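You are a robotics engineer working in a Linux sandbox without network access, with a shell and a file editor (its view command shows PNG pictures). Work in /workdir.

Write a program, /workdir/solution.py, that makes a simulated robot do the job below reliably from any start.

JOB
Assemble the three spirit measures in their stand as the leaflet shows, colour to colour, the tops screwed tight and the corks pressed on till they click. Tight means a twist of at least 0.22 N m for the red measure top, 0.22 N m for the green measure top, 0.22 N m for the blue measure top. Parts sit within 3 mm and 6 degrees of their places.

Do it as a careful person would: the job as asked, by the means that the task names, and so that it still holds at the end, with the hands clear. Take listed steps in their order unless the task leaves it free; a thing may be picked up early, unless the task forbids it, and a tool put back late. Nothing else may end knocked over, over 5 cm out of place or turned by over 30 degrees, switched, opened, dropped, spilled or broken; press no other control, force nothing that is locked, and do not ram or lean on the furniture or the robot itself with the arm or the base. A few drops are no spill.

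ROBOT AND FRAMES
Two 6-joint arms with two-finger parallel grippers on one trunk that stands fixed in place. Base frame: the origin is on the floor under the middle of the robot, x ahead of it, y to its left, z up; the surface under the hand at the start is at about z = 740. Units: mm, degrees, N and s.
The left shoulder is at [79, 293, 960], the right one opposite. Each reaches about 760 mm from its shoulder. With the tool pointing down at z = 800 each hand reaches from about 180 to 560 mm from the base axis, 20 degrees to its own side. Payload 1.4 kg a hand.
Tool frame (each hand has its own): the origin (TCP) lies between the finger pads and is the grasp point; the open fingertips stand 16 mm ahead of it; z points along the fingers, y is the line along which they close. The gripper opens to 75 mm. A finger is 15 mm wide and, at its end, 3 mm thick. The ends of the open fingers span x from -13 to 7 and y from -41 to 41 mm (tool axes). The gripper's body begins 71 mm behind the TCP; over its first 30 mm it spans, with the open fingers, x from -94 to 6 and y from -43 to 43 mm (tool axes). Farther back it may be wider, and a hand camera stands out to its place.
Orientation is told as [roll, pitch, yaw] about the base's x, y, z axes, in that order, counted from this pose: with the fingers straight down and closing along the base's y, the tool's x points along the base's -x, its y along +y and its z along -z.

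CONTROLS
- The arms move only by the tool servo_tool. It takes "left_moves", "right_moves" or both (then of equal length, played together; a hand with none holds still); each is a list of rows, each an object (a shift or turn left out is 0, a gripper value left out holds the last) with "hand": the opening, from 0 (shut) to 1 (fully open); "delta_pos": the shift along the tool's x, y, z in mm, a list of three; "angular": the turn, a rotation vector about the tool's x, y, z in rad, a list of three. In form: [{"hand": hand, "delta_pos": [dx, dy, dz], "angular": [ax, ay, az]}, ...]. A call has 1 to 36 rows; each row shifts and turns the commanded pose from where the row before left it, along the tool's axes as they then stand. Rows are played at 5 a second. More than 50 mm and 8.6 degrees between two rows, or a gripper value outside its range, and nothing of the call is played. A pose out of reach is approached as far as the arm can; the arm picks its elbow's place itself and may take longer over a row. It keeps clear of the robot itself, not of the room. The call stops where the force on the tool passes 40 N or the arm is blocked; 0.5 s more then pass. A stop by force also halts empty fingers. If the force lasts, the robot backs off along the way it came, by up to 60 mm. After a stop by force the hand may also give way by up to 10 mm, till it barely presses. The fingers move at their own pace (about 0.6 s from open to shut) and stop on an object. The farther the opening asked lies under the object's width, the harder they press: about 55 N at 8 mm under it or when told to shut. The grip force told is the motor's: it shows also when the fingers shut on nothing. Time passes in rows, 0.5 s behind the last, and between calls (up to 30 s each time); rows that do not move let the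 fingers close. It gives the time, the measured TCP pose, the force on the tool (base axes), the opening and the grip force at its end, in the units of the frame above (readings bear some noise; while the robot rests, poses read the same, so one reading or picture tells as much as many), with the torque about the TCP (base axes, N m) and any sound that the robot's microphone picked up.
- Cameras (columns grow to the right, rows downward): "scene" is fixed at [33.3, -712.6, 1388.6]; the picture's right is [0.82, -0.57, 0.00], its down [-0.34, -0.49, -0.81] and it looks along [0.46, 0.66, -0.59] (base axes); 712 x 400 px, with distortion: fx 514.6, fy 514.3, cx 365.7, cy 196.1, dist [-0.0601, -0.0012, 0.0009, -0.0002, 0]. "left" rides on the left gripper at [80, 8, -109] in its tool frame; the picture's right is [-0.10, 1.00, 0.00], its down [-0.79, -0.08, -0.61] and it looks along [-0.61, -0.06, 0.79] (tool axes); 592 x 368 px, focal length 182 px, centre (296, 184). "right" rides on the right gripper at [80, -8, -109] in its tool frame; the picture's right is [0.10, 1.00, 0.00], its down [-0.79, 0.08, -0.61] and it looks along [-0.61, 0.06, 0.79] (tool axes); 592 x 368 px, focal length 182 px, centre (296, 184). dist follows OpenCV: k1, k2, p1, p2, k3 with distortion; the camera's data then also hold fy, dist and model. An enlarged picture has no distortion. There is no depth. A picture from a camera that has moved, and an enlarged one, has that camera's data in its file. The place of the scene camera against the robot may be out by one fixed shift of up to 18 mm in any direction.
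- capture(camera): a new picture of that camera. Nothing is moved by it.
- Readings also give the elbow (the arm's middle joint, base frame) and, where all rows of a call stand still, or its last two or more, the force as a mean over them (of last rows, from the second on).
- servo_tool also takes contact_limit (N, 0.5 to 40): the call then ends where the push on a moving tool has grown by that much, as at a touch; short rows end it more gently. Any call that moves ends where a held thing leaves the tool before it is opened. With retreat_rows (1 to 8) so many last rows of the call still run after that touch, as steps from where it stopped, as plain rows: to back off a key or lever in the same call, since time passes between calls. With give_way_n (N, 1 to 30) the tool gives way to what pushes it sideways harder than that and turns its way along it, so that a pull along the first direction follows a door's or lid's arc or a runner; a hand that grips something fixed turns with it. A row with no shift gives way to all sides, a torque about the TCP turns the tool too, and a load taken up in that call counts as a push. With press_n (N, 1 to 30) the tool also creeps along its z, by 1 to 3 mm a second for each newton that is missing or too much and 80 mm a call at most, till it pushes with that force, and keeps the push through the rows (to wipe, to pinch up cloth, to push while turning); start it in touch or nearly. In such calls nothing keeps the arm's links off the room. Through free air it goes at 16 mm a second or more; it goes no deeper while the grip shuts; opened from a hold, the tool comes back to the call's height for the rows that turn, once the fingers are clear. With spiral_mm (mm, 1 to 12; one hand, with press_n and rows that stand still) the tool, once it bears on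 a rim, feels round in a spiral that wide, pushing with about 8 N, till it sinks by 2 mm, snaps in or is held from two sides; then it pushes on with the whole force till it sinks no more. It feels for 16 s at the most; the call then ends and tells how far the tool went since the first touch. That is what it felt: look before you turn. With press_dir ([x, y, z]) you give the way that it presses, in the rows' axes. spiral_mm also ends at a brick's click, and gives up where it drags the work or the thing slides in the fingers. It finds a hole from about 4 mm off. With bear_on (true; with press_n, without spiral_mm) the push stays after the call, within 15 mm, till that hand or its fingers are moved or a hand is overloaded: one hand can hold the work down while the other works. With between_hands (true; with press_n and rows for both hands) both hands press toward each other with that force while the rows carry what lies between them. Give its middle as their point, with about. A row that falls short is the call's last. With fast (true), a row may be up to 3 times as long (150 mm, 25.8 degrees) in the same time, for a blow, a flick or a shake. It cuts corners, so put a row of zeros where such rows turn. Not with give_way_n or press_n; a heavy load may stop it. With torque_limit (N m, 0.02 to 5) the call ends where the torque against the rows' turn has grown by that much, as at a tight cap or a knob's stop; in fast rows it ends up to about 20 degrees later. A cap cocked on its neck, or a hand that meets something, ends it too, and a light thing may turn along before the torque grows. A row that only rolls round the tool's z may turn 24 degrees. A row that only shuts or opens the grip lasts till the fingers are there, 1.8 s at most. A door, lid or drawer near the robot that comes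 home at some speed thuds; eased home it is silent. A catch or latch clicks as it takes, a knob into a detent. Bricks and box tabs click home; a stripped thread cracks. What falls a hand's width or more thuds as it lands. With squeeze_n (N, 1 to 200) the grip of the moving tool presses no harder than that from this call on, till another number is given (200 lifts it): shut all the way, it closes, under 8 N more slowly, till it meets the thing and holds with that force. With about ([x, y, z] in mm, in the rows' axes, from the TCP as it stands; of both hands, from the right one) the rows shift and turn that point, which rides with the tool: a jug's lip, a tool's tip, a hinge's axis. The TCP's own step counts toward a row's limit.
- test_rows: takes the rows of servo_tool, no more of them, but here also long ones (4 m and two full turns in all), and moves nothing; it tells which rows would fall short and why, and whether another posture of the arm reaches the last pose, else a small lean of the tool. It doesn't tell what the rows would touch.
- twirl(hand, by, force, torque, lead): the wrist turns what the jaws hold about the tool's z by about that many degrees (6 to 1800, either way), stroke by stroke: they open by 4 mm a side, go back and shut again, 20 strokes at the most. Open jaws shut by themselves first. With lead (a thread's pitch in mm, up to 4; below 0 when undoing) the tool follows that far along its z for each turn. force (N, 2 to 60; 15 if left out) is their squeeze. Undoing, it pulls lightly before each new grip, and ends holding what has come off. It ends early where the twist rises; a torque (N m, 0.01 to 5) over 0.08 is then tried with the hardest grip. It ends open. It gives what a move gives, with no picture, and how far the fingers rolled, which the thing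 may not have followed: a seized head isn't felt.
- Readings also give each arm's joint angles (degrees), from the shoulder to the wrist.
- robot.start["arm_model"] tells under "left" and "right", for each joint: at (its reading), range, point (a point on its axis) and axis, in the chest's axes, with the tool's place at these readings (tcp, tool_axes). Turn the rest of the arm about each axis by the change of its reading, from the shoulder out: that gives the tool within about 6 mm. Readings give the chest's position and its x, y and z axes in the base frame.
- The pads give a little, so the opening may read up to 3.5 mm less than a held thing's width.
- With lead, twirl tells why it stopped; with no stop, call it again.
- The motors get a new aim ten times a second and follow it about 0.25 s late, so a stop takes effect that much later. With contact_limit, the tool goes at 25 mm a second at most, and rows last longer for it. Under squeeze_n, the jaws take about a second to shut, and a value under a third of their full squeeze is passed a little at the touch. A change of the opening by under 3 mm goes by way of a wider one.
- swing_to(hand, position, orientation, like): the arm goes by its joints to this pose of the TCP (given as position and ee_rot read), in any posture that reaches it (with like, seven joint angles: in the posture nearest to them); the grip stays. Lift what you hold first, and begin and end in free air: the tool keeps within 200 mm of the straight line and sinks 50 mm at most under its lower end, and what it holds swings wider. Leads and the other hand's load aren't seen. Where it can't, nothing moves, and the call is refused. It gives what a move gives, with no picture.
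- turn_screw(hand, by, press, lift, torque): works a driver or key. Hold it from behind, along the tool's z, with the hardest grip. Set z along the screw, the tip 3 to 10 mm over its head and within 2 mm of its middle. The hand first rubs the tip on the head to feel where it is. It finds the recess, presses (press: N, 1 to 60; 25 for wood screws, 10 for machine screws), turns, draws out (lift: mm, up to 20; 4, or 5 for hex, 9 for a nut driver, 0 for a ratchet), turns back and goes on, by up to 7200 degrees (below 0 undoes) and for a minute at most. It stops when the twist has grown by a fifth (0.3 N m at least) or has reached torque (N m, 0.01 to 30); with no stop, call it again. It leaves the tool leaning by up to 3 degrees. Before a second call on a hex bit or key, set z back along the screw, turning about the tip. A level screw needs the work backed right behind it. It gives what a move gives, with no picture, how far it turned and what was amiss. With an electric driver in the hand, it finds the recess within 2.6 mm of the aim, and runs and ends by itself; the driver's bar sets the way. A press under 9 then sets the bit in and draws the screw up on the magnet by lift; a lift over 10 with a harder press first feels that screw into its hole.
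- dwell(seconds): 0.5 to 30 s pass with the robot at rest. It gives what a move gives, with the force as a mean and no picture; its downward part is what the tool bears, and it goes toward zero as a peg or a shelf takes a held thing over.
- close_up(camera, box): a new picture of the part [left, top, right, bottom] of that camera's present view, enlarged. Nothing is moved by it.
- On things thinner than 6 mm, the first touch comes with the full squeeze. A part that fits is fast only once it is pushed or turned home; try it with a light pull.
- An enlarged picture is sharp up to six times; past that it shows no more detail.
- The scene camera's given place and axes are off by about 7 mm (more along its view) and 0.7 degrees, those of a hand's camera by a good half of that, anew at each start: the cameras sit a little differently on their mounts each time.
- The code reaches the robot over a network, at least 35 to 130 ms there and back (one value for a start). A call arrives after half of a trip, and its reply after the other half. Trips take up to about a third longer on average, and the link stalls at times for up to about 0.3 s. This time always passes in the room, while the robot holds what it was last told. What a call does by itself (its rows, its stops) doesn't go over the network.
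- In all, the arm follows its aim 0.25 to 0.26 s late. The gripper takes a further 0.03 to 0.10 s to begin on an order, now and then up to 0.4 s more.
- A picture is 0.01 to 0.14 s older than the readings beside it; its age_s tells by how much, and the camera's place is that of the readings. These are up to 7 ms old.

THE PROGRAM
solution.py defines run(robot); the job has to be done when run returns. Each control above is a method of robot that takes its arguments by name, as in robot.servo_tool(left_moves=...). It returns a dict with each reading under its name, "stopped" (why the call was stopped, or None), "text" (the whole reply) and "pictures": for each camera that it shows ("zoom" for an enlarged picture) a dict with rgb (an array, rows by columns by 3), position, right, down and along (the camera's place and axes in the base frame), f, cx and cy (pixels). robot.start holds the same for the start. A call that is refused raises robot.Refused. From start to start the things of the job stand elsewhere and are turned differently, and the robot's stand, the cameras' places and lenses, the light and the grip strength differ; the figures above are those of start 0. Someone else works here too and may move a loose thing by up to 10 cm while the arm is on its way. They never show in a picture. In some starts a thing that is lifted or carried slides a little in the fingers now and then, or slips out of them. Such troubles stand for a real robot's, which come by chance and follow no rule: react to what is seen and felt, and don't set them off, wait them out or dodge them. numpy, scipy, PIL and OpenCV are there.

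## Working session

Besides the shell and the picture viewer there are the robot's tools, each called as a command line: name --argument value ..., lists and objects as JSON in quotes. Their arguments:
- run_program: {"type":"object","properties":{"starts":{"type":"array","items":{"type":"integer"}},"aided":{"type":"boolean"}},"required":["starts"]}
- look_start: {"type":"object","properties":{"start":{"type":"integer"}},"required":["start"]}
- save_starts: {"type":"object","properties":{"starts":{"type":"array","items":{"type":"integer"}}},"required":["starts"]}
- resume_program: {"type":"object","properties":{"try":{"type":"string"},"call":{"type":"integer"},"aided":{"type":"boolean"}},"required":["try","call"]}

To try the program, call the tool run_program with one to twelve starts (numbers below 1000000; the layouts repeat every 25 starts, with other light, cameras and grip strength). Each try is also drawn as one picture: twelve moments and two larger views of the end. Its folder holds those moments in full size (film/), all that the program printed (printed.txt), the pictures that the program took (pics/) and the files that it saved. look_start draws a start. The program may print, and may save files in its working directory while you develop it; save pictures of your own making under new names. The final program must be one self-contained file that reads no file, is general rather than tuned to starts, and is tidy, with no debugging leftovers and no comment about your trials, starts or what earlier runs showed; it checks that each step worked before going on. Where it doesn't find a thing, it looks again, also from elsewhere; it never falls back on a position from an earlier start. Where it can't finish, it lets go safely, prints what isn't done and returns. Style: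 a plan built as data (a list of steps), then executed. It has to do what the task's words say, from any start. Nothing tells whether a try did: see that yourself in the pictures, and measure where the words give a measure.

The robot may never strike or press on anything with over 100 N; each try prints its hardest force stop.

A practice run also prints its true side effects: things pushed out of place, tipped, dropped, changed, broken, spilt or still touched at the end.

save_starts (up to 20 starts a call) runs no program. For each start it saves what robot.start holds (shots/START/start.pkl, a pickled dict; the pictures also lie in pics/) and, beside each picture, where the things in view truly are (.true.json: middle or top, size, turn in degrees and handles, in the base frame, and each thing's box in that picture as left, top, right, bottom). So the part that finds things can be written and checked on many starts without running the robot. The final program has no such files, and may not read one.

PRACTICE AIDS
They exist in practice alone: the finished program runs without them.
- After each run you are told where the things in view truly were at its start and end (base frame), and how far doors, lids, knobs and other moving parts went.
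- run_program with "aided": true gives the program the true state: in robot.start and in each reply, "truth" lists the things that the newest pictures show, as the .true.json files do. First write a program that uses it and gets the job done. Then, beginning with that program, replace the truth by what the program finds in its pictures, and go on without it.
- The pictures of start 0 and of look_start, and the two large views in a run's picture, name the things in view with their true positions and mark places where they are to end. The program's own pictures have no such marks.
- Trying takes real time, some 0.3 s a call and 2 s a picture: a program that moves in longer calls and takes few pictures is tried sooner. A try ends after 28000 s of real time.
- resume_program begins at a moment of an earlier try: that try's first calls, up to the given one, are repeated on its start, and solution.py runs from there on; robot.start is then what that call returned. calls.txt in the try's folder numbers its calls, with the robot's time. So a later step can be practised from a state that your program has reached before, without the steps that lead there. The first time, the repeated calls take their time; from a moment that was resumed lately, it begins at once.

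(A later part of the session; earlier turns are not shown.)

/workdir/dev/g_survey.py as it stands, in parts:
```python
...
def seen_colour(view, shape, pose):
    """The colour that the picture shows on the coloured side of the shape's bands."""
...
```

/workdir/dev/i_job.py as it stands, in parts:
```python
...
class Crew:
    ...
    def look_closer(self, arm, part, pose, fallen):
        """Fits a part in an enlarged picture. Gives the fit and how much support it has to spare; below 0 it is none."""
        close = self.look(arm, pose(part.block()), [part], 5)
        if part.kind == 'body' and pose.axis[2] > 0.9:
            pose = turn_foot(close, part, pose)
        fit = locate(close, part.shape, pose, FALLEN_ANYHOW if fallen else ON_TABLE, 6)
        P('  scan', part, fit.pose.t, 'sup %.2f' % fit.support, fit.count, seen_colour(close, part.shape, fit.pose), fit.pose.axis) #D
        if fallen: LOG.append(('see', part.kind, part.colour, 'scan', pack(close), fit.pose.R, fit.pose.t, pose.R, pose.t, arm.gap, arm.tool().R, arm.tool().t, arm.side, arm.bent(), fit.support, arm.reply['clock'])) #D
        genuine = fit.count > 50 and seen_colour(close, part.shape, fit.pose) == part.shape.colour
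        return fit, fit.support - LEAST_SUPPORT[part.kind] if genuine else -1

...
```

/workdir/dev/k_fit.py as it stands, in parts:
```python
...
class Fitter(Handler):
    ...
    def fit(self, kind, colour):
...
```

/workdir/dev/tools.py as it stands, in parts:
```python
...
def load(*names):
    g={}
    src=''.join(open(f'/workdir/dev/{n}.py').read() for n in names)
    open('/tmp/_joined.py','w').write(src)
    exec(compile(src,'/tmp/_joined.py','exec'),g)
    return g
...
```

```bash
cd /workdir; cat dev/c_shapes.py dev/e_room.py; cat fartest.py
```

```text
# ---------------------------------------------------------------- the things
COLOURS = ('red', 'green', 'blue')
KINDS = ('body', 'spool', 'glass', 'top', 'cork')
GLASS = {'red': 36.0, 'green': 49.0, 'blue': 68.0}      # heights of the sight glasses
CUP, BOSS, ROD_OVER, DISC = 40.0, 45.0, 47.0, 14.0      # heights on a body; the rod's is added to its glass's
PITCH, FLOOR, RIM = 95.0, 6.5, 17.5                     # the stand's pockets
LABEL = np.array([-37.0, 0.0, 7.0])
SHEET = np.array([210.0, 297.0, np.radians(30.0)])      # the leaflet's half width, length and lean


def block(half_x, half_y, z0, z1):
    return np.array([[x, y, z] for x in (-half_x, half_x) for y in (-half_y, half_y) for z in (z0, z1)], float)


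def stand_shape(detail):
    lines = outline(-52, 35.2, -140, 140, FLOOR)
    hulls = [box_planes([-52, -140, -0.5], [35.2, 140, FLOOR])]
    if detail:
        lines += outline(-52, 35.2, -140, 140, -0.5)
    for y in (-PITCH, 0, PITCH):
        lines += outline(-48.05, -25.95, y - 30.1, y + 30.1, LABEL[2])
        if detail:
            lines += outline(-21.75, 21.75, y - 34.8, y + 34.8, RIM) + outline(-21.75, 21.75, y - 34.8, y + 34.8, FLOOR)
            lines += outline(-15.75, 15.75, y - 28.8, y + 28.8, FLOOR) + outline(-17.2, 17.2, y - 30.2, y + 30.2, RIM)
        for x0, x1, y0, y1 in ((-21.75, -17.2, -34.8, 34.8), (17.2, 21.75, -34.8, 34.8),
                               (-21.75, 21.75, -34.8, -30.2), (-21.75, 21.75, 30.2, 34.8)):
            hulls.append(box_planes([x0, y + y0, FLOOR], [x1, y + y1, RIM]))
    return Shape(lines=lines, hulls=hulls)


def part_shape(kind, colour, foot=True):
    h = GLASS.get(colour)
    if kind == 'body':
        tip = h + ROD_OVER
        cones = [(20.9, 26.6, 20.9, 39.4), (16.41, CUP, 16.41, 42.5), (3.8, BOSS, 3.8, tip - 1),
                 (6.4, 5, 6.4, 26.6), (16.41, 42.5, 14.64, BOSS), (3.8, tip - 1, 2.9, tip)]
        lines = [((-23, y, 4.8), (23, y, 4.8)) for y in (-14.5, 14.5)] + [((x, -10, 4.8), (x, 10, 4.8)) for x in (-27.7, 27.7)]
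        return Shape(cones, [(16.41, CUP), (14.64, BOSS), (2.9, tip), (3.8, tip - 10.2)], lines * foot,
                     [box_planes([-27.7, -14.5, 0], [27.7, 14.5, 4.8])] * foot, cones[:3], [(20.69, 26.05, 1)], colour)
    if kind == 'spool':
        return Shape([(10.47, 0, 10.47, 4), (7.47, 4, 7.47, 21)],
                     [(4.28, 0), (10.47, 0), (10.47, 4), (7.47, 4), (7.47, 21), (4.28, 21)])
    if kind == 'glass':
        bands = [(20.1, 2, 1), (20.1, 4.95, -1), (20.1, h - 4.95, 1), (20.1, h - 2.05, -1)]
        return Shape([(19.94, 0, 19.94, h)], [(19.94, h)], bands=bands, colour=colour, through=[band[:2] for band in bands])
    if kind == 'top':
        cones = [(7.97, DISC, 7.97, 32), (21.43, 0, 21.43, DISC), (7.97, 32, 6.78, 34)]
        return Shape(cones, [(4.2, 0), (21.43, DISC), (6.78, 34), (4.2, 34)], sides=cones[:1],
                     bands=[(21.43, 0, 1)], colour=colour)
    return Shape([(15.45, 0, 15.45, 5), (13.19, 5, 11.46, 28)], [(8.41, 0), (15.45, 5), (11.46, 28), (8.41, 28)],
                 bands=[(15.45, 0, 1), (13.19, 5, -1)], colour=colour)


def finger_section(z):
    """How far back a finger reaches along the tool's x at this z, and how thick it is there."""
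    return np.interp(z, [-64, -56, -50, -37, 0, 16], [-100, -100, -77, -52, -19, -6.5]), \
        np.interp(z, [-64, -40, -9, 16], [30, 21, 6.8, 2.8])


def hand_shape(gap):
    """The fingers' outlines as the hand's camera sees them, and the solids of the hand."""
    lines, hulls = [], [box_planes([-100, -43, -95], [7, 43, -64])]
    for s in (1, -1):
        inner = [(5, 0, 16), (-5.9, 0, 16), (-38.9, 0, -30)]
        outer = [(7, 0.8, 16), (7, 2.5, 16), (7, 2.8, 15), (7, 6.8, -8.8), (5.2, 21, -40)]
        for run in (inner, outer[:2], outer[2:]):
            run = [(x, s * (gap / 2 + y), z) for x, y, z in run]
            lines += list(zip(run, run[1:]))
        for levels in ((16, -9), (-9, -37), (-37, -64)):
            hulls.append(hull_planes([(x, s * (gap / 2 + y), z) for z in levels for back, thick in [finger_section(z)]
                                      for x, y in ((back, 0), (back, 0.4 * thick), (7, 0), (7, thick))]))
    return Shape(lines=lines), Shape(hulls=hulls)


def hand_points(side, gap):
    """Balls (x, y, z, radius) that make up the hand, in the tool's frame."""
    balls = []
    for z in (16, 9, 0, -10, -21, -33, -46, -57):
        back, thick = finger_section(z)
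        for x in np.linspace(back, 7, int((7 - back) / (7 if z > -15 else 14)) + 2):
            balls += [(x, s * (gap / 2 + y), z, 0 if z > -15 else 2) for s in (1, -1) for y in (0, thick)]
    balls += [(x, y, -80, 20) for x in (-84, -58, -33, -8) for y in (-28, 0, 28)]
    balls += [(-44, 0, z, 36) for z in (-110, -140)] + [(-44, 0, -170, 62)]
    balls += [(x, -8 * SIGN[side], -123, 9) for x in range(-5, 70, 12)] + [(87, -8 * SIGN[side], -119, 21)]
    return np.array(balls, float)


STAND, STAND_OUTLINE = stand_shape(True), stand_shape(False)
STAND_BLOCK = block(50, 145, 0, RIM) + [-9, 0, 0]
SHEET_CORNERS = np.array([(k * np.sin(SHEET[2]), s * SHEET[0], k * np.cos(SHEET[2]))
                          for k, s in ((0, 1), (0, -1), (SHEET[1], -1), (SHEET[1], 1))])
ROD_TIP = Shape([(3.8, -9, 3.8, -1), (3.8, -1, 2.9, 0)], [(2.9, 0)], sides=[(3.8, -9, 3.8, -1)])
LEAFLET = Shape(lines=list(zip(SHEET_CORNERS, np.roll(SHEET_CORNERS, 1, 0))))


FALLEN = {'body': ((76, 90), (90, 90), (101, 0)), 'spool': ((100, 0), (180, 0)), 'glass': ((90, 0),),
          'top': ((127, 0), (90, 0)), 'cork': ((100, 0), (180, 0))}      # ways to lie: tilt, and turn about the own axis


class Part:
    """A part and what is known of it: its pose (origin in the middle of its underside) and where it is."""

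    def __init__(self, kind, colour):
        self.kind, self.colour = kind, colour
        self.shape = part_shape(kind, None if kind == 'spool' else colour)
        self.height = max(cone[3] for cone in self.shape.cones)
        self.radius = 31.0 if kind == 'body' else max(cone[0] for cone in self.shape.cones)
        self.pose, self.place = None, 'unknown'
        self.failed = []      # poses of the tool in which taking or fitting it was begun and has not come off
        self.staged = False

    def __str__(self):
        return f'spool for the {self.colour} measure' if self.kind == 'spool' else f'{self.colour} {self.kind}'

    def found_at(self, pose):
        self.pose, self.place, self.staged = pose, 'table', False

    def block(self, low=0.0, high=np.inf):
        """The corners of a box round the part, or round a stretch of it."""
        radius = max(r for r, z0, z1 in self.solids() if z0 < high and z1 > low)
        return block(radius, radius, low, min(high, self.height))

    def solids(self):
        """Cylinders (radius, from, to) that hold the part."""
        if self.kind == 'body':
            return [(31, 0, 5), (21, 5, BOSS), (4, BOSS, self.height)]
        return [(max(r0, r1), z0, z1) for r0, z0, r1, z1 in self.shape.cones]

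    def lowest(self, pose):
        """The height of the part's lowest point."""
        rims = np.array(self.shape.cones).reshape(-1, 2)
        heights = rims @ [-np.hypot(*pose.axis[:2]), pose.axis[2]]
        foot = block(26.7, 13.7, 0, 4.8) @ pose.R[2] if self.kind == 'body' else []
        return pose.t[2] + min(np.r_[heights, foot])

    def resting(self, R):
        """The pose in which the part, turned like this, rests on the level z = 0 with its middle over the origin."""
        pose = Pose(R, -R[:, 2] * min(self.height / 2, 40))
        return pose.nudged(-UP * self.lowest(pose))

    def stances(self):
        """All the poses in which the part may have come to rest after a fall."""
        return [Pose()] + [self.resting(rot(2, heading) @ rot(1, np.radians(tilt)) @ rot(2, np.radians(turn)))
                           for tilt, turn in FALLEN[self.kind]
                           for heading in np.radians(np.arange(0, 360, 360 if tilt == 180 else 12))]

    def balls(self):
        """Balls (x, y, z, radius) over the part's surface, in its own frame."""
        angles = np.arange(8) * np.pi / 4
        return np.array([(r * np.cos(a), r * np.sin(a), z, 1) for r, z0, z1 in self.solids()
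                         for z in np.linspace(z0, z1, int((z1 - z0) / 20) + 2) for a in angles])


def colour_masks(rgb):
    """Where a picture is clearly red, green or blue."""
    hsv = cv2.cvtColor(cv2.GaussianBlur(rgb, (0, 0), 0.8), cv2.COLOR_RGB2HSV)
    hue, full, lit = 2 * hsv[..., 0].astype(int), hsv[..., 1], hsv[..., 2] > 28
    return {'red': lit & (full > 120) & ((hue < 14) | (hue > 335)),
            'green': lit & (full > 75) & (hue > 85) & (hue < 170),
            'blue': lit & (full > 100) & (hue > 205) & (hue < 262)}


def find_labels(view, table):
    """The stand's rough pose from its three labels, and the labels' colours from left to right."""
    blobs = []
    for colour, mask in colour_masks(view.rgb).items():
        mask = cv2.morphologyEx(mask.astype(np.uint8), cv2.MORPH_CLOSE, np.ones((3, 3), np.uint8))
        for contour in cv2.findContours(mask, cv2.RETR_EXTERNAL, cv2.CHAIN_APPROX_SIMPLE)[0]:
            if len(contour) >= 4:
                flat = view.on_level(cv2.convexHull(contour)[:, 0], table + LABEL[2])[:, :2].astype(np.float32)
                middle, sides, _ = cv2.minAreaRect(flat)
                if 35 < max(sides) < 85 and 12 < min(sides) < 34:
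                    blobs.append((colour, np.array(middle)))
    best, least = None, 25.0
    for trio in itertools.permutations(blobs, 3):
        colours, (a, b, c) = zip(*trio)
        along = a - c
        misfit = np.linalg.norm(a + c - 2 * b) + 0.5 * abs(np.linalg.norm(along) - 2 * PITCH)
        if len(set(colours)) == 3 and along[1] > abs(along[0]) and misfit < least:
            R = rot(2, np.arctan2(-along[0], along[1]))
            pose = Pose(R, np.r_[b, table + LABEL[2]] - R @ LABEL)
            farther = 2 * PITCH / np.linalg.norm(along) - 1
            best, least = (pose.nudged(farther * (pose.t - view.pose.t)), colours), misfit
    return best


# ---------------------------------------------------------------- the room: what is where, and ways through it
TABLE = 740.0
PLINTH = (Pose(t=[0, 0, 700]), np.array([160.0, 440.0, 195.0]))
WORK_AREA = np.array([[170.0, -660.0], [860.0, 660.0]])


class Stuck(Exception):
    """A step could not be done this way."""


def bearing(side, point):
    """The heading from an arm's shoulder to a point, in degrees."""
    d = point - shoulder(side)
    return np.degrees(np.arctan2(d[..., 1], d[..., 0]))


def stacked(poses):
    return np.array([pose.R for pose in poses]), np.array([pose.t for pose in poses])


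class Obstacles:
    """Upright cylinders (x, y, radius, top) and boxes (pose, half sizes) on the table."""

    def __init__(self, cylinders, boxes):
        self.cylinders, self.boxes = np.array(cylinders, float).reshape(-1, 4), list(boxes)

    def distance(self, points):
        x, y, z = np.moveaxis(points, -1, 0)
        nearest = np.full(x.shape, 1e3)
        for cx, cy, r, top in self.cylinders:
            out, above = np.hypot(x - cx, y - cy) - r, z - top
            nearest = np.minimum(nearest, np.where((out > 0) & (above > 0), np.hypot(out, above), np.maximum(out, above)))
        for pose, half in self.boxes:
            d = np.abs((points - pose.t) @ pose.R) - half
            nearest = np.minimum(nearest, np.linalg.norm(np.maximum(d, 0), axis=-1) + np.minimum(d.max(-1), 0))
        return nearest

    def clearance(self, balls, R, t):
        """For each pose the least distance of the balls from the obstacles; bare points may go close to the table."""
        points = np.einsum('nij,kj->nki', R, balls[:, :3]) + t[:, None]
        over_table = points[..., 2] - TABLE + 20 * (balls[:, 3] <= 1) * (points[..., 2] > TABLE - 2)
        return (np.minimum(self.distance(points), over_table) - balls[:, 3]).min(1)


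class Room:
    """The stand, the leaflet and the parts, as far as they have been seen."""

    def __init__(self):
        self.stand, self.labels, self.leaflet = None, COLOURS, None
        self.parts = {(kind, colour): Part(kind, colour) for kind in KINDS for colour in COLOURS}
        self.surveyed = False

    def pocket(self, colour):
        return self.stand * Pose(rot(2, np.pi / 2), [0, PITCH * (1 - self.labels.index(colour)), FLOOR])

    def measure(self, colour):
        return [self.parts[kind, colour] for kind in KINDS]

    def placed(self, without=()):
        return [part for part in self.parts.values() if part.place in ('table', 'stand') and part not in without]

    def leaflet_box(self):
        """The sheet and its prop; till it has been seen, all the room where it might stand."""
        slope = Pose(rot(1, SHEET[2])) * Pose(t=[60, 0, SHEET[1] / 2])
        half = np.array([60, SHEET[0] if self.leaflet else 500, SHEET[1] / 2])
        return (self.leaflet or Pose(t=[660, 0, TABLE])) * slope, half

    def obstacles(self, without=(), finished=False):
        """What is in the way; with finished, as if the three measures were complete."""
        boxes, cylinders = [PLINTH], [(*shoulder(side)[:2], 58, 1010) for side in SIGN]
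        if not self.surveyed:
            boxes.append((Pose(t=[600, 0, TABLE]), np.array([400.0, 900.0, 118.0])))
        boxes.append(self.leaflet_box())
        if self.stand:
            boxes.append((self.stand * Pose(t=[-8.4, 0, 0]), np.array([44, 162, FLOOR])))
            boxes.append((self.stand, np.array([21.75, PITCH + 34.8, RIM])))
        for part in self.placed(without):
            for r, z0, z1 in part.solids():
                ends = part.pose([[0, 0, z] for z in np.linspace(z0, z1, 1 + int((z1 - z0) * (1 - part.pose.axis[2] ** 2) / 8))])
                top = part.pose([[0, 0, z0], [0, 0, z1]])[:, 2].max() + r * np.hypot(*part.pose.axis[:2])
                cylinders += [(x, y, r, top) for x, y, _ in ends]
        for colour in COLOURS if finished else ():
            x, y, z = self.pocket(colour).t + [0, 0, CUP + GLASS[colour] + DISC]
            cylinders += [(x, y, 22, z), (x, y, 14, z + 28)]
        return Obstacles(cylinders, boxes)

    def screens(self, without=()):
        """What hides things from a camera; a glass does, but for the things that are to be seen inside it."""
        inside = {part.colour for part in without if part.place != 'table'}
        opaque = [(part.shape, part.pose) for part in self.placed(without) if part.kind != 'glass' or part.colour not in inside]
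        if self.leaflet:
            pose, half = self.leaflet_box()
            opaque.append((Shape(hulls=[box_planes(-half, half)]), pose))
        return opaque + ([(STAND, self.stand)] if self.stand else [])


def raised(arm, pose, level):
    """The pose lifted to a level, and drawn in or leaned as far as the arm's reach asks for."""
    pose = pose.nudged(UP * max(level - pose.t[2], 0))
    inward = unit((shoulder(arm.side) - pose.t) * [1, 1, 0])
    for k in range(14):
        for lean in (0, 1):
            option = pose.nudged(inward * 10 * k, np.cross(UP, inward) * np.radians(2.0 * k * lean))
            if arm.reaches(option.R, option.t):
                return option
    return None


def route(arm, goal, obstacles):
    """A joint path from where the arm is to a pose, up and over whatever lies between; None if there is none."""
    start, balls = arm.tool(), arm.balls()
    ends = obstacles.clearance(balls, *stacked([start, goal]))
    best, best_margin = None, -4.0
    for level in [0, *np.arange(min(start.t[2], goal.t[2]) + 25, 1080, 25)]:
        a, b = raised(arm, start, level), raised(arm, goal, level)
        if a is None or b is None:
            continue
        qa, qb = arm.joints(a), arm.joints(b)
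        n = int(max(np.linalg.norm(b.t - a.t) / 34, np.degrees(np.abs(qb - qa).max()) / 6)) + 1
        across = [qa + (qb - qa) * share for share in eased(n)]
        path = (arm.line(a, 150, start) if a.t[2] > start.t[2] + 1 else []) + across
        path += arm.line(goal, 150, b) if b.t[2] > goal.t[2] + 1 else []
        checked = np.vstack([path, (np.array(path) + np.vstack([arm.joints(start), *path[:-1]])) / 2])
        R, t = stacked([arm.pose_at(q) for q in checked])
        from_ends = [np.linalg.norm((t - end.t)[:, :2], axis=1) for end in (start, goal)]
        needed = np.minimum(24, np.minimum(*(clear - 2 + 0.3 * far for clear, far in zip(ends, from_ends))))
        margin = (obstacles.clearance(balls, R, t) - needed).min()
        if margin > best_margin and arm.reaches(R, t, 0).all():
            best, best_margin = path, margin
        if best_margin >= 0:
            break
    return best


def vantages(arm, target, obstacles, distances, leans=(2, 14, 27, 40), turns=(0, -25, 25, -50, 50), above=(14, 25)):
    """Tool poses in free air from which the hand's camera shows the target clear of the fingers."""
    poses = []
    for distance, lean, turn, angle in itertools.product(distances, leans, turns, above):
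        R = tool_rot(bearing(arm.side, target) + turn, lean)
        ray = R @ arm.mount.R @ [0, -np.sin(np.radians(angle)), np.cos(np.radians(angle))]
        poses.append(Pose(R, target - distance * ray - R @ arm.mount.t))
    R, t = stacked(poses)
    good = np.flatnonzero(arm.reaches(R, t, 10))
    return [poses[i] for i in good[obstacles.clearance(arm.balls(), R[good], t[good]) > 22]]
from plantest import *
for kind in sys.argv[1].split(','):
    out=[]
    for d in (690,705,720,735,745,755):
        arms,room=layout(3); pl=Planner(arms,room)
        for q in room.parts.values(): q.place='unknown'
        room.leaflet=Pose(t=[720,100,743]); room.stand=Pose(t=[550,60,740])
        p=room.parts[kind,sys.argv[2]]; p.place='table'; p.pose=Pose(rot(2,0.7),[60+d*np.cos(0.25),-300-d*np.sin(0.25),740])
        m=pl.next_move(p)
        out.append(f"{d}: "+(f"{m.action} lean{np.degrees(np.arccos(-m.hold.pose.axis[2])):.0f} roll{np.degrees(np.arcsin(m.hold.pose.R[2,1])):.0f} m{m.merit:.1f}" if m.merit>0 else '-'))
    print(kind,' | '.join(out),flush=True)
```

```bash
cd /workdir; cat plantest.py; python3 - <<'E'
import pickle
L=pickle.load(open('layouts.pkl','rb'))
print(type(L), len(L))
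k=list(L)[0] if isinstance(L,dict) else 0
print(k, L[k] if not isinstance(L[k],list) else L[k][:3])
E
cat dev/b_vision.py | sed -n 1,338p
```

```text
import sys; sys.path.insert(0,'dev')
from tools import *
import re
g=load(*[a for a in ALL if a<'i']); globals().update({k:v for k,v in g.items() if k[0]!='_'}); g['P']=lambda *a:None
class R: pass
def layout(s):
    r=R(); r.start=pickle.load(open(f'shots/{s}/start.pkl','rb'))
    arms={k:Arm(r,k) for k in SIGN}; room=Room(); room.surveyed=True
    names={}
    for f in glob.glob(f'shots/{s}/pics/*.true.json'):
        for t in json.load(open(f))['things']: names[t['name'],tuple(t['centre'])]=t
    sp=iter(COLOURS); XY=[]
    for (n,c),t in names.items():
        kind=[k for k in KINDS if k in n]
        if not kind: continue
        kind=kind[0]; col=next(sp) if kind=='spool' else {'short':'red','medium':'green','tall':'blue'}.get(n.split()[0],n.split()[0])
        p=room.parts[kind,col]; p.pose=Pose(rot(2,np.radians(t['yaw'])),[c[0],c[1],740]); p.place='table'; XY.append(c[:2])
    XY=np.array(XY)
    try: x=[float(v) for v in open(f'runs/008_start{s}/out.txt').read().split('\n')[-3].split(']')[0][1:].split()]; st=Pose(rot(2,np.radians(x[3])),[550+x[0],x[1],740])
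    except Exception:
        ys=np.arange(-140,81,5); cl=[np.min(np.linalg.norm(np.maximum(np.abs(XY-[542,y])-[44,162],0),axis=1)) for y in ys]; st=Pose(t=[550,ys[int(np.argmax(cl))],740])
    room.stand=st
    best=None
    for x in (700,720,740):
        for dy in (0,-30,30,-60,60):
            lf=Pose(t=[x,st.t[1]+dy,743]); q=lf.inv()(np.c_[XY,np.full(15,743)]); cl=np.min(np.maximum(-q[:,0],np.abs(q[:,1])-210))
            if best is None or min(cl,45)>best[0]+1: best=min(cl,45),lf
    room.leaflet=best[1]
    return arms,room
if __name__=='__main__':
  for s in eval('np.r_['+sys.argv[1]+']'):
    arms,room=layout(s); pl=Planner(arms,room); out=[]; t0=time.time()
    order=[room.parts[k,c] for k in KINDS for c in COLOURS]
    def do(m):
        lean=np.degrees(np.arccos(-m.hold.pose.axis[2])); out.append(f"{dict(pick='',stage='*',drag='~')[m.action]}{m.part.colour[0]}{m.part.kind[0]}{m.arm.side[0].upper()}{lean:.0f}:{m.merit:.0f}")
        if m.target: m.part.pose=m.target
        else: m.part.pose=room.pocket(m.part.colour)*Pose(t=UP*seat(m.part)[0]); m.part.place='stand'
    for i,p in enumerate(order):
        later=pl.taking_merit(p,finished=True,without=order[:i])
        if later<3 and pl.taking_merit(p,without=order[:i])>later+1:
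            m=pl.to_free_spot(p)
            if m.merit>0: do(m); out[-1]='!'+out[-1]
            else: out.append('!FAIL'+str(p))
    for p in order:
        for _ in range(5):
            try: m=pl.next_move(p)
            except Stuck as e: out.append('<<'+str(e)+'>>'); p.pose=room.pocket(p.colour)*Pose(t=UP*seat(p)[0]); p.place='stand'; break
            do(m)
            if p.place=='stand': break
        if p.kind=='top':
            a,h,h0,h1=pl.screwing(p); out.append(f'[{a.side[0]}{np.degrees(np.arccos(-h.pose.axis[2])):.0f} {h0-h1:.0f}]')
    print(s,'y%.0f'%room.stand.t[1],' '.join(out),'%.0fs'%(time.time()-t0),flush=True)
<class 'list'> 300
0 (0, 'red measure body', 551.0, 147.0, 781.0)


# ---------------------------------------------------------------- poses, shapes and edge fitting
TINT = {colour: unit(3 * np.eye(3, dtype=np.float32)[i] - 1) for i, colour in enumerate(('red', 'green', 'blue'))}


class Pose:
    """Axes (columns of R) and origin t of one frame in another."""

    def __init__(self, R=None, t=(0, 0, 0)):
        self.R = np.eye(3) if R is None else np.array(R, float)
        self.t = np.array(t, float)

    def __mul__(self, other):
        return Pose(self.R @ other.R, self.R @ other.t + self.t)

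    def __call__(self, points):
        return np.asarray(points, float) @ self.R.T + self.t

    def inv(self):
        return Pose(self.R.T, -self.R.T @ self.t)

    def nudged(self, shift=(0, 0, 0), turn=(0, 0, 0), about=None):
        about = self.t if about is None else about
        D = rotvec(turn)
        return Pose(D @ self.R, D @ (self.t - about) + about + shift)

    @property
    def axis(self):
        return self.R[:, 2]


def upright(pose):
    """The pose set upright, its turn about its own axis kept."""
    tilt = np.cross(pose.axis, UP)
    return pose.nudged(turn=tilt * np.arctan2(np.linalg.norm(tilt), pose.axis[2]) / max(np.linalg.norm(tilt), 1e-9))


def box_planes(lo, hi):
    return np.c_[np.vstack([np.eye(3), -np.eye(3)]), np.r_[hi, -np.asarray(lo, float)]]


def hull_planes(corners):
    return ConvexHull(np.asarray(corners, float)).equations * [1, 1, 1, -1]


def outline(x0, x1, y0, y1, z):
    c = [(x0, y0, z), (x1, y0, z), (x1, y1, z), (x0, y1, z)]
    return [(c[i], c[(i + 1) % 4]) for i in range(4)]


class Shape:
    """The edges that a thing shows and the solids that hide them, in the thing's own frame.

    cones: (r0, z0, r1, z1) solids round the z axis; rings: (r, z) circles; lines: (from, to);
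    hulls: convex solids as planes; sides: the cones whose outline counts (all, if left out);
    bands: (r, z, way) circles with the thing's colour above (way 1) or below (way -1) them;
    through: circles whose far side shows through the thing.
    """

    def __init__(self, cones=(), rings=(), lines=(), hulls=(), sides=None, bands=(), colour=None, through=()):
        self.cones, self.lines, self.hulls, self.colour = list(cones), list(lines), list(hulls), colour
        self.rings = [band[:2] for band in bands] + list(through) + list(rings)
        self.sides = self.cones if sides is None else list(sides)
        self.ways = np.zeros(len(self.rings) + len(self.lines) + 2 * len(self.sides))
        self.ways[:len(bands)] = [band[2] for band in bands]
        self.behind = np.isin(np.arange(len(self.ways)), len(bands) + np.arange(len(through)))

    def hides(self, points, eye, inset=0.06):
        hidden = np.zeros(len(points), bool)
        d = eye - points
        dz = np.where(np.abs(d[:, 2]) < 1e-9, 1e-9, d[:, 2])
        for r0, z0, r1, z1 in self.cones:
            ta, tb = (z0 + inset - points[:, 2]) / dz, (z1 - inset - points[:, 2]) / dz
            lo, hi = np.maximum(np.minimum(ta, tb), 0), np.minimum(np.maximum(ta, tb), 1)
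            k = (r1 - r0) / (z1 - z0)
            r, dr = r0 - inset + k * (points[:, 2] - z0), k * dz
            a = d[:, 0] ** 2 + d[:, 1] ** 2 - dr ** 2
            b = d[:, 0] * points[:, 0] + d[:, 1] * points[:, 1] - r * dr
            c = points[:, 0] ** 2 + points[:, 1] ** 2 - r ** 2
            t = np.stack([lo, hi, np.clip(-b / np.maximum(a, 1e-9), lo, hi)])
            hidden |= (lo < hi) & ((a * t * t + 2 * b * t + c).min(0) < 0)
        for planes in self.hulls:
            a, b = points @ planes[:, :3].T - planes[:, 3] + inset, d @ planes[:, :3].T
            t = -a / np.where(np.abs(b) < 1e-9, 1e-9, b)
            enter = np.where(b <= -1e-9, t, 0).max(1)
            hidden |= np.maximum(enter, 0) < np.minimum(np.where(b > -1e-9, t, 1).min(1), 1)
        return hidden

    def all_edges(self, eye, counts=None, spacing=1.0):
        """Points on the edges as seen from eye, their tangents and the number of the edge."""
        segments = [np.array(line, float) for line in self.lines]
        toward, far = np.arctan2(eye[1], eye[0]), np.hypot(eye[0], eye[1])
        for r0, z0, r1, z1 in self.sides:
            half = np.arccos(np.clip((r0 + (r1 - r0) * (eye[2] - z0) / (z1 - z0)) / far, -1, 1))
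            for a in (toward - half, toward + half):
                segments.append(np.array([[r * np.cos(a), r * np.sin(a), z] for r, z in ((r0, z0), (r1, z1))]))
        if counts is None:
            lengths = [2 * np.pi * r for r, _ in self.rings] + [np.linalg.norm(b - a) for a, b in segments]
            counts = [max(2, int(length / spacing)) for length in lengths]
        points, tangents = [], []
        for (r, z), n in zip(self.rings, counts):
            a = toward + (np.arange(n) + 0.5) * 2 * np.pi / n
            points.append(np.c_[r * np.cos(a), r * np.sin(a), np.full(n, z)])
            tangents.append(np.c_[-np.sin(a), np.cos(a), np.zeros(n)])
        for (a, b), n in zip(segments, counts[len(self.rings):]):
            points.append(a + (b - a) * ((np.arange(n) + 0.5) / n)[:, None])
            tangents.append(np.tile(unit(b - a), (n, 1)))
        return np.vstack(points), np.vstack(tangents), np.repeat(np.arange(len(counts)), counts)


class View:
    """A picture with its camera's pose (columns: right, down, along) and its edge maps."""

    def __init__(self, rgb, pose, f, cx, cy, screens=()):
        self.rgb, self.pose, self.f, self.centre = rgb, pose, f, np.array([cx, cy]) - 0.5
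        self.size = np.array(rgb.shape[1::-1])
        self.screens = list(screens)      # (shape, pose) of the things that may stand in the way
        self._slopes, self._fields, self._half = {}, {}, None

    def halved(self):
        if self._half is None:
            w, h = self.size // 2
            rgb = cv2.resize(self.rgb[:2 * h, :2 * w].astype(np.float32), (int(w), int(h)), interpolation=cv2.INTER_AREA)
            self._half = View(rgb, self.pose, self.f / 2, *(self.centre + 0.5) / 2)
        self._half.screens = self.screens
        return self._half

    def project(self, points):
        p = (np.asarray(points, float) - self.pose.t) @ self.pose.R
        return p[..., :2] / np.maximum(p[..., 2:], 1e-3) * self.f + self.centre

    def ray(self, pixel):
        p = (np.asarray(pixel, float) - self.centre) / self.f
        return np.concatenate([p, np.ones(p.shape[:-1] + (1,))], -1) @ self.pose.R.T

    def on_level(self, pixel, z):
        d = self.ray(pixel)
        return self.pose.t + d * ((z - self.pose.t[2]) / np.minimum(d[..., 2:], -1e-6))

    def inside(self, pixels, border=3):
        return ((pixels > border) & (pixels < self.size - 1 - border)).all(-1)

    def scale(self, point):
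        """Pixels to a millimetre at this point."""
        return self.f / max((point - self.pose.t) @ self.pose.axis, 20.0)

    def slopes(self, blur):
        """Colour gradients along x and y, in units of the picture's grain."""
        if blur not in self._slopes:
            image = cv2.GaussianBlur(np.sqrt(self.rgb.astype(np.float32) + 6), (0, 0), blur)
            gx, gy = (cv2.Sobel(image, cv2.CV_32F, i, 1 - i, ksize=3) / 8 for i in (1, 0))
            grain = np.median(np.sqrt((gx[::3, ::3] ** 2 + gy[::3, ::3] ** 2).sum(-1))) + 0.012 / blur
            self._slopes[blur] = gx / grain, gy / grain
        return self._slopes[blur]

    def field(self, blur, colour=None):
        """Edge directions as doubled angles or, for a colour, the way to it; of length near 1 on clear edges."""
        if (blur, colour) not in self._fields:
            gx, gy = self.slopes(max(0.8, round(0.6 * blur, 1)))
            xx, yy, xy = (gx * gx).sum(-1), (gy * gy).sum(-1), (gx * gy).sum(-1)
            if colour is None:
                level = 0.5 * (xx + yy + cv2.GaussianBlur(xx + yy, (0, 0), 1.5 * blur)) + 8
                field = np.dstack([(xx - yy) / level, 2 * xy / level])
            else:
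                field = np.dstack([gx @ TINT[colour], gy @ TINT[colour]])
                field = field / np.sqrt((field ** 2).sum(-1) + 0.1 * (xx + yy) + 3)[..., None]
            self._fields[blur, colour] = cv2.GaussianBlur(field, (0, 0), 0.6 * blur)
        return self._fields[blur, colour]

    def hidden(self, points):
        hidden = np.zeros(len(points), bool)
        for other, place in self.screens:
            back = place.inv()
            hidden |= other.hides(back(points), back(self.pose.t), inset=-0.3)
        return hidden

    def edges(self, shape, pose, pixels_apart=5.0):
        """The shape's visible edge points, in its own frame and in the picture, with their normals and numbers.

        The normals of a band point to its colour.
        """
        eye = pose.inv()(self.pose.t)
        points, tangents, which = shape.all_edges(eye, spacing=pixels_apart / self.scale(pose.t))
        world = pose(points)
        u = self.project(world)
        seen = self.inside(u) & ((world - self.pose.t) @ self.pose.axis > 15)
        seen &= (shape.hides(points, eye) == shape.behind[which]) & ~self.hidden(world)
        along = self.project(world + 0.1 * tangents @ pose.R.T) - u
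        length = np.linalg.norm(along, axis=1)
        seen &= length > 0.012 * self.scale(pose.t)
        normals = along[seen][:, ::-1] * [-1, 1] / length[seen, None]
        to_colour = (self.project(world + shape.ways[which, None] * pose.axis) - u)[seen]
        normals[(normals * to_colour).sum(1) < 0] *= -1
        return points[seen], u[seen], normals, which[seen]

    def nearest_edges(self, u, normals, reach, blur=1.0, colour=None, banded=False):
        """For each point the offset along its normal to the likeliest edge, and that edge's weight."""
        steps = np.arange(-np.ceil(reach) - 1, np.ceil(reach) + 1.1, 0.5)
        tangents = normals[:, ::-1] * [1, -1]
        gx, gy = self.slopes(blur)
        across = along = 0
        for aside in (-1.5, 0, 1.5):
            at = (u[:, None] + steps[:, None] * normals[:, None] + aside * tangents[:, None]).astype(np.float32)
            sx, sy = (cv2.remap(g, at, None, cv2.INTER_CUBIC) for g in (gx, gy))
            across = across + (sx * normals[:, :1, None] + sy * normals[:, 1:, None]) / 3
            along = along + (sx * tangents[:, :1, None] + sy * tangents[:, 1:, None]) / 3
        g, off = np.linalg.norm(across, axis=-1), np.linalg.norm(along, axis=-1)
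        mid = g[:, 1:-1]
        peak = (mid >= g[:, :-2]) & (mid > g[:, 2:]) & (off[:, 1:-1] < 0.5 * mid + 0.5)
        peak &= mid > 0.35 * ndimage.maximum_filter1d(g, int(12 * blur) | 1, axis=1)[:, 1:-1]
        if colour:
            peak &= ~banded[:, None] | (across[:, 1:-1] @ TINT[colour] > 0.15 * mid)
        clear = peak * mid ** 2 / (mid ** 2 + 12)
        k = (clear * mid ** 0.25 * np.exp(-0.5 * (steps[1:-1] / (0.7 * reach)) ** 2)).argmax(1)
        i = np.arange(len(u))
        a, b, c = g[i, k], g[i, k + 1], g[i, k + 2]
        return steps[k + 1] + 0.25 * (a - c) / np.minimum(a - 2 * b + c, -1e-6) * peak[i, k], clear[i, k]


def sample(image, pixels):
    """The picture's values at the nearest pixels; zero outside it."""
    i = np.rint(pixels).astype(int)
    ok = ((i >= 0) & (i < image.shape[1::-1])).all(-1)
    return image[i[..., 1] * ok, i[..., 0] * ok] * ok[..., None]


def doubled(normals):
    return np.stack([normals[..., 0] ** 2 - normals[..., 1] ** 2, 2 * normals[..., 0] * normals[..., 1]], -1)


def search(view, shape, poses, reach, spread, keep=3):
    """Slides each pose across the view by up to reach mm, the way its spread allows; the best few as (score, pose)."""
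    firm = 1 / np.array(spread[:3], float) ** 2
    scale = view.scale(poses[0].t)
    blur, n = 1.0 if scale < 2 else 1.4, int(reach * scale) + 1
    fields = [np.pad(view.field(blur, colour), ((n, n), (n, n), (0, 0))) for colour in (None, shape.colour)]
    grid = np.arange(-n, n + 1)
    penalty = 0.04 * (grid[:, None] ** 2 + grid ** 2) / n ** 2
    found = []
    for pose in poses:
        points, u, normals, which = view.edges(shape, pose, 3.0 * blur)
        if len(u) < 14:
            continue
        total, banded = 0, shape.ways[which] != 0
        wanted = np.where(banded[:, None], normals, doubled(normals)).astype(np.float32)
        for (x, y), (c, s), band in zip(np.rint(u).astype(int), wanted, banded):
            patch = fields[int(band)][y:y + 2 * n + 1, x:x + 2 * n + 1]
            total = total + patch[..., 0] * c + patch[..., 1] * s
        total = total / len(u) - penalty
        peaks = np.argwhere(total == ndimage.maximum_filter(total, 5))
        for j, i in peaks[np.argsort(-total[tuple(peaks.T)])[:3]]:
            middle = pose(points.mean(0))
            shift = view.pose.R[:, :2] @ [grid[i], grid[j]] / view.scale(middle)
            ray = middle + shift - view.pose.t
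            found.append((float(total[j, i]), pose.nudged(shift - ray * (shift @ (firm * ray)) / (ray @ (firm * ray)))))
    return sorted(found, key=lambda pair: -pair[0])[:keep]


class Fit:
    """A fitted pose and the doubt left (mm, rad).

    support is the share of its edges that the pictures bear out; weakest, that share in the direction where it is least.
    """

    def __init__(self, pose, covariance, support=0.0, weakest=0.0, count=0):
        self.pose, self.covariance, self.support, self.weakest, self.count = pose, covariance, support, weakest, count


def refine(views, shape, pose, prior, spread, reaches=(6, 4, 3, 2, 1.5, 1.5)):
    """Moves the pose till the shape's edges lie on those of the pictures.

    prior is the pose expected, and spread how far it may be out: three shifts (mm), three turns (degrees).
    """
    stiffness = np.diag(1 / (np.asarray(spread, float) * ([1] * 3 + [np.pi / 180] * 3)) ** 2)
    for reach in reaches:
        rows, gaps, weights, ways = [], [], [], []
        for view in views:
            points, u, normals, which = view.edges(shape, pose)
            if len(u) == 0:
                continue
            blur = 1.6 if reach > 3.5 else 1.0
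            gap, weight = view.nearest_edges(u, normals, reach, blur, shape.colour, shape.ways[which] != 0)
            world = pose(points)
            p = (world - view.pose.t) @ view.pose.R
            slope = np.c_[normals, -(normals * p[:, :2]).sum(1) / p[:, 2]] * view.f / p[:, 2:] @ view.pose.R.T
            rows.append(np.c_[slope, np.cross(world - pose.t, slope)])
            gaps.append(gap)
            weights.append(weight)
            ways.append(normals)
        if sum(map(len, gaps)) < 8:
            return Fit(pose, np.linalg.inv(stiffness))
        J, gap, weight = np.vstack(rows), np.concatenate(gaps), np.concatenate(weights)
        drift = np.r_[prior.t - pose.t, rotlog(prior.R @ pose.R.T)]
        step = np.zeros(6)
        for width in (reach, 0.6 * reach, 0.4 * reach, 0.4 * reach):
            w = weight / (1 + ((gap - J @ step) / width) ** 2) ** 2 / (0.7 * reach) ** 2
            information = J.T @ (J * w[:, None]) + stiffness
            step = np.linalg.solve(information, J.T @ (w * gap) + stiffness @ drift)
        pose = pose.nudged(step[:3], step[3:])
    borne = weight * np.exp(-0.5 * ((gap - J @ step) / 0.8) ** 2)
    facing = (np.vstack(ways) @ rot(2, np.arange(12) * np.pi / 12)[:, :2, 0].T) ** 4 + 1e-6
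    return Fit(pose, np.linalg.inv(information), borne.mean(), (borne @ facing / facing.sum(0)).min(), len(gap))


def best_fit(fits):
    return max(fits, key=lambda fit: fit.support)


def locate(view, shape, prior, spread, reach, variants=None, keep=6):
    """Finds the shape within reach mm of the prior pose and fits it, from coarse to fine; if poorly, once more."""
    levels = [view]
    while levels[0].scale(prior.t) > 3.0:
        levels.insert(0, levels[0].halved())
    toward = unit(prior.t - view.pose.t)
    depth = min(1.5 / np.linalg.norm(toward / spread[:3]), 0.04 * np.linalg.norm(prior.t - view.pose.t))
    fits = []
    for chosen, depths in ((levels, (0, -1, 1)), (levels[-1:] if len(levels) < 3 else levels[1:], (-1.4, -0.5, 0.5, 1.4))):
        poses = [pose.nudged(toward * depth * k) for pose in variants or [prior] for k in (depths if depth > 2 else (0,))]
        starts = [pose for _, pose in search(chosen[0], shape, poses, reach, spread, keep)] + [prior]
        rough = [(refine(chosen[:1], shape, start, Pose(start.R, prior.t), spread, (4, 3, 2, 2)), Pose(start.R, prior.t))
                 for start in starts]
        tried = []
        for fit, expected in sorted(rough, key=lambda pair: -pair[0].support):
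            if len(tried) < 3 and all(np.abs(view.project(fit.pose.t) - u).max() > 3 for u in tried):
                tried.append(view.project(fit.pose.t))
                for level in chosen[1:]:
                    fit = refine([level], shape, fit.pose, expected, spread, (3, 2))
                fits.append(refine([view], shape, fit.pose, expected, spread, (2, 1.5, 1.5)))
        if best_fit(fits).support > 0.55 or keep == 1:
            break
    best = best_fit(fits)
    for deeper, tilt in ((1, 0), (-1, 0), (0, 1), (0, -1)) if 0.25 < best.support < 0.62 and keep > 1 else ():
        turn = view.pose.R[:, 0] * np.radians(tilt * min(1.5 * spread[3], 3))
        start = best.pose.nudged(toward * deeper * min(0.6 * depth, 2.5), turn, best.pose(UP * 15))
        start = refine(levels[-2:][:1], shape, start, Pose(best.pose.R, prior.t), spread, (4, 3, 2)).pose
        fits.append(refine([view], shape, start, Pose(best.pose.R, prior.t), spread, (3, 2, 1.5)))
    return best_fit(fits)
```

```bash
cd /workdir; cp -r dev old/v6; python3 - <<'E'
import re
p='dev/i_job.py'; s=open(p).read()
s=s.replace("genuine = fit.count > 50 and seen_colour(close, part.shape, fit.pose) == part.shape.colour","genuine = fit.count > 50 and fit.weakest > 0.27 and seen_colour(close, part.shape, fit.pose) == part.shape.colour")
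s=s.replace("'sup %.2f' % fit.support, fit.count, seen_colour(close","'sup %.2f wk %.2f' % (fit.support, fit.weakest), fit.count, seen_colour(close")
open(p,'w').write(s)
E
cat dev/f_calib.py dev/g_survey.py
python3 - <<'E'
import pickle,numpy as np
L=pickle.load(open('layouts.pkl','rb'))
rng=np.random.default_rng(0)
import collections
sh=np.array([[60,300],[60,-300.]])
res=collections.defaultdict(list)
for s,n,x,y,z in L:
    kind=[k for k in ('body','spool','glass','top','cork') if k in n][0]
    a=rng.uniform(0,2*np.pi,2000); d=rng.uniform(50,100,2000)
    P=np.c_[x+d*np.cos(a),y+d*np.sin(a)]
    D=np.linalg.norm(P[:,None]-sh,axis=2).min(1)
    res[kind].append((np.linalg.norm([x,y]-sh,axis=1).min(),D))
for k,v in res.items():
    d0=np.array([a for a,b in v]); D=np.concatenate([b for a,b in v]); D=D[D<750]
    print(k,'max0',np.sort(d0)[-5:].round(), {t:round((D>t).mean(),3) for t in (690,705,720,735)})
E
```

```text
# ---------------------------------------------------------------- calibration against the stand
class Calibration:
    """Joint zeros and camera mounts of both arms, and the stand's pose, from sightings of the stand."""

    def __init__(self, arms):
        self.arms, self.sightings, self.seen_mounts = arms, [], {}
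        self.x = np.zeros(28)
        self.stand = None

    def unpack(self, x, side):
        own = x[4:16] if side == 'left' else x[16:28]
        mount = nominal_mount(side).nudged(own[6:9], np.radians(own[9:12]))
        return Pose(rot(2, np.radians(x[3])), x[:3] + [550, 0, 740]), np.radians(own[:6]), mount

    def add(self, arm, view, fit):
        floor = np.diag(np.r_[[0.7] * 3, np.radians([0.12] * 3)] ** 2)
        whiten = np.linalg.cholesky(np.linalg.inv(9 * fit.covariance + floor)).T
        self.sightings.append((arm.side, arm.bent(), view.pose.inv() * fit.pose, whiten))
        self.solve()

    def add_fingers(self, arm):
        """Where the hand's camera sees the point between the fingertips tells where the camera sits."""
        tool, tips = arm.tool(), np.array([0.0, 0.0, 10.0])
        view = arm.look(tool(block(10, arm.gap / 2 + 10, -22, 20)))
        view.screens = []
        fit = locate(view, hand_shape(arm.gap)[0], tool, [7, 7, 7, 0.3, 0.3, 0.3], 14)
        P('fingers', fit.support, fit.pose.t - tool.t) #D
        if fit.support > 0.45:
            self.seen_mounts[arm.side] = view.pose.inv()(fit.pose(tips)), tips
            self.solve()

    def misfits(self, x):
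        out = [x[:4] / [300, 500, 5, 15]] + [own / ([2.0] * 6 + [5.0] * 3 + [0.35] * 3) for own in (x[4:16], x[16:28])]
        parts = {side: self.unpack(x, side) for side in self.arms}
        for side, place in self.seen_mounts.items():
            out.append((parts[side][2](place[0]) - place[1]) / 0.3)
        for side, q, seen, whiten in self.sightings:
            stand, offset, mount = parts[side]
            p, R = fk(side, q + offset)
            found = Pose(R, p) * mount * seen
            out.append(whiten @ np.r_[found.t - stand.t, rotlog(found.R @ stand.R.T)])
        return np.concatenate(out)

    def solve(self):
        self.x = least_squares(self.misfits, self.x, loss='soft_l1', f_scale=2.0, max_nfev=25, ftol=1e-4).x
        for side, arm in self.arms.items():
            stand, arm.offset, arm.mount = self.unpack(self.x, side)
        self.stand = stand if self.sightings else None


def parking(side):
    heading = -45.0 * SIGN[side]
    return Pose(tool_rot(heading, 12), shoulder(side) + rot(2, np.radians(heading)) @ [270, 0, 30])


def see_stand(arm, expected, margin):
    """Fits the stand, starting from where it is expected and, failing that, from where its labels are seen."""
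    view, fits = arm.look(expected(STAND_BLOCK), margin), []
    for guess in (expected, (find_labels(view, TABLE) or [None])[0]):
        if guess and not any(fit.support > 0.6 for fit in fits):
            turned = [guess.nudged(turn=view.pose.axis * np.radians(k)) for k in (0, -2, 2, -4, 4)]
            rough = locate(view, STAND_OUTLINE, guess, [25] * 3 + [4] * 3, 25, turned)
            fits.append(refine([view], STAND, rough.pose, guess, [30] * 3 + [6] * 3))
    return view, best_fit(fits)


# ---------------------------------------------------------------- finding things on the table
ON_TABLE = (25, 25, 1.5, 0.7, 0.7, 6)      # spread of a thing that rests on the table
FALLEN_ANYHOW = (25, 25, 5, 7, 7, 9)
CELL = 56.0
LEAST_SUPPORT = {'body': 0.42, 'spool': 0.5, 'glass': 0.36, 'top': 0.45, 'cork': 0.45}
BEYOND_DOUBT = 0.16      # with so much more support, one picture is enough


def find_leaflet(view):
    poses = [Pose(rot(2, np.radians(yaw)), [x, y, TABLE + 2])
             for x in range(660, 780, 28) for y in range(-280, 220, 60) for yaw in range(-12, 13, 4)]
    fits = [refine([view], LEAFLET, pose, pose, (25, 25, 1.5, 0.5, 1, 5), (4, 3, 2, 2))
            for _, pose in search(view, LEAFLET, poses, 40, ON_TABLE, 8)]
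    fits = [fit for fit in fits if fit.support > 0.4]
    return max(fits, key=lambda fit: fit.support * fit.count).pose if fits else None


def turn_foot(view, part, pose):
    """The body's pose, turned about its rod till the foot's edges fit."""
    foot = Shape(part.shape.cones, lines=part.shape.lines, hulls=part.shape.hulls, sides=[])
    level = view
    while level.scale(pose.t) > 2.5:
        level = level.halved()
    poses = [pose * Pose(rot(2, angle)) for angle in np.radians(np.arange(-90, 90, 3))]
    scores = []
    for option in poses:
        _, u, normals, _ = level.edges(foot, option, 2.0)
        scores.append((sample(level.field(1.0), u) * doubled(normals)).sum())
    return poses[int(np.argmax(scores))]


def busy_cells(view, area):
    """Middles of the table's cells within the area where the picture shows sharp edges."""
    gx, gy = view.slopes(1.0)
    sharp = np.argwhere((gx ** 2 + gy ** 2).sum(-1)[::2, ::2] > 36)[:, ::-1] * 2
    spots = view.on_level(sharp, TABLE + 15)
    spots = spots[~view.hidden(spots)][:, :2]
    counts = np.ceil((area[1] - area[0]) / CELL).astype(int)
    middles = np.array(list(itertools.product(*(lo + (np.arange(n) + 0.5) * (hi - lo) / n for lo, hi, n in zip(*area, counts)))))
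    return [middle for middle in middles if (np.abs(spots - middle) < 0.5 * CELL + 12).all(1).sum() > 10]


def sightings(view, part, cells, stances):
    """Fits of the part in the cells; stances are its possible poses over a point on the table."""
    shape = part_shape(part.kind, part.shape.colour, foot=False)
    starts = []
    for x, y in cells:
        poses = [stance.nudged([x, y, TABLE]) for stance in stances]
        starts += [pair for pair in search(view, shape, poses, 0.6 * CELL, ON_TABLE, 2 + len(poses) // 8) if pair[0] > 0.2]
    fits = [locate(view, shape, pose, ON_TABLE, 4, keep=1)
            for _, pose in sorted(starts, key=lambda pair: -pair[0])[:8 + len(stances) // 3]]
    distinct = []
    for fit in sorted(fits, key=lambda fit: -fit.support * fit.count ** 0.4):
        if all(np.linalg.norm(fit.pose.t - other.pose.t) > 8 for other in distinct):
            distinct.append(fit)
    return distinct[:8]


def seen_colour(view, shape, pose):
    """The colour that the picture shows on the coloured side of the shape's bands."""
    _, u, normals, which = view.edges(shape, pose, 2.0)
    banded = shape.ways[which] != 0
    u, step = u[banded], normals[banded] * max(0.9 * view.scale(pose.t), 1.3)
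    change = (np.sqrt(sample(view.rgb, u + step) + 6.0) - np.sqrt(sample(view.rgb, u - step) + 6.0)).sum(0)
    return max(COLOURS, key=lambda colour: change @ TINT[colour]) if len(u) > 3 else None


def coloured_cells(view, cells, colour):
    spots = view.on_level(np.argwhere(colour_masks(view.rgb)[colour])[:, ::-1], TABLE + 15)[:, :2]
    return [middle for middle in cells if (np.abs(spots - middle) < CELL).all(1).sum() > 6]


def tiles(area):
    """The area cut into pieces that fit a picture, in an order that keeps the way short."""
    area = np.clip(area, *WORK_AREA)
    nx, ny = np.ceil((area[1] - area[0]) / [225, 225]).astype(int)
    xs, ys = np.linspace(area[0, 0], area[1, 0], nx + 1), np.linspace(area[0, 1], area[1, 1], ny + 1)
    pieces = [np.array([[xs[i], ys[j]], [xs[i + 1], ys[j + 1]]]) for i in range(nx) for j in range(ny)[::1 - 2 * (i % 2)]]
    return sorted(pieces, key=lambda piece: piece[:, 1].mean() < 0)
body max0 [640. 643. 652. 654. 702.] {690: np.float64(0.035), 705: np.float64(0.021), 720: np.float64(0.011), 735: np.float64(0.004)}
spool max0 [626. 633. 635. 642. 672.] {690: np.float64(0.022), 705: np.float64(0.01), 720: np.float64(0.004), 735: np.float64(0.001)}
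glass max0 [613. 615. 629. 675. 715.] {690: np.float64(0.017), 705: np.float64(0.01), 720: np.float64(0.006), 735: np.float64(0.002)}
top max0 [655. 656. 673. 698. 743.] {690: np.float64(0.043), 705: np.float64(0.027), 720: np.float64(0.014), 735: np.float64(0.006)}
cork max0 [637. 661. 681. 681. 697.] {690: np.float64(0.034), 705: np.float64(0.022), 720: np.float64(0.013), 735: np.float64(0.006)}
```

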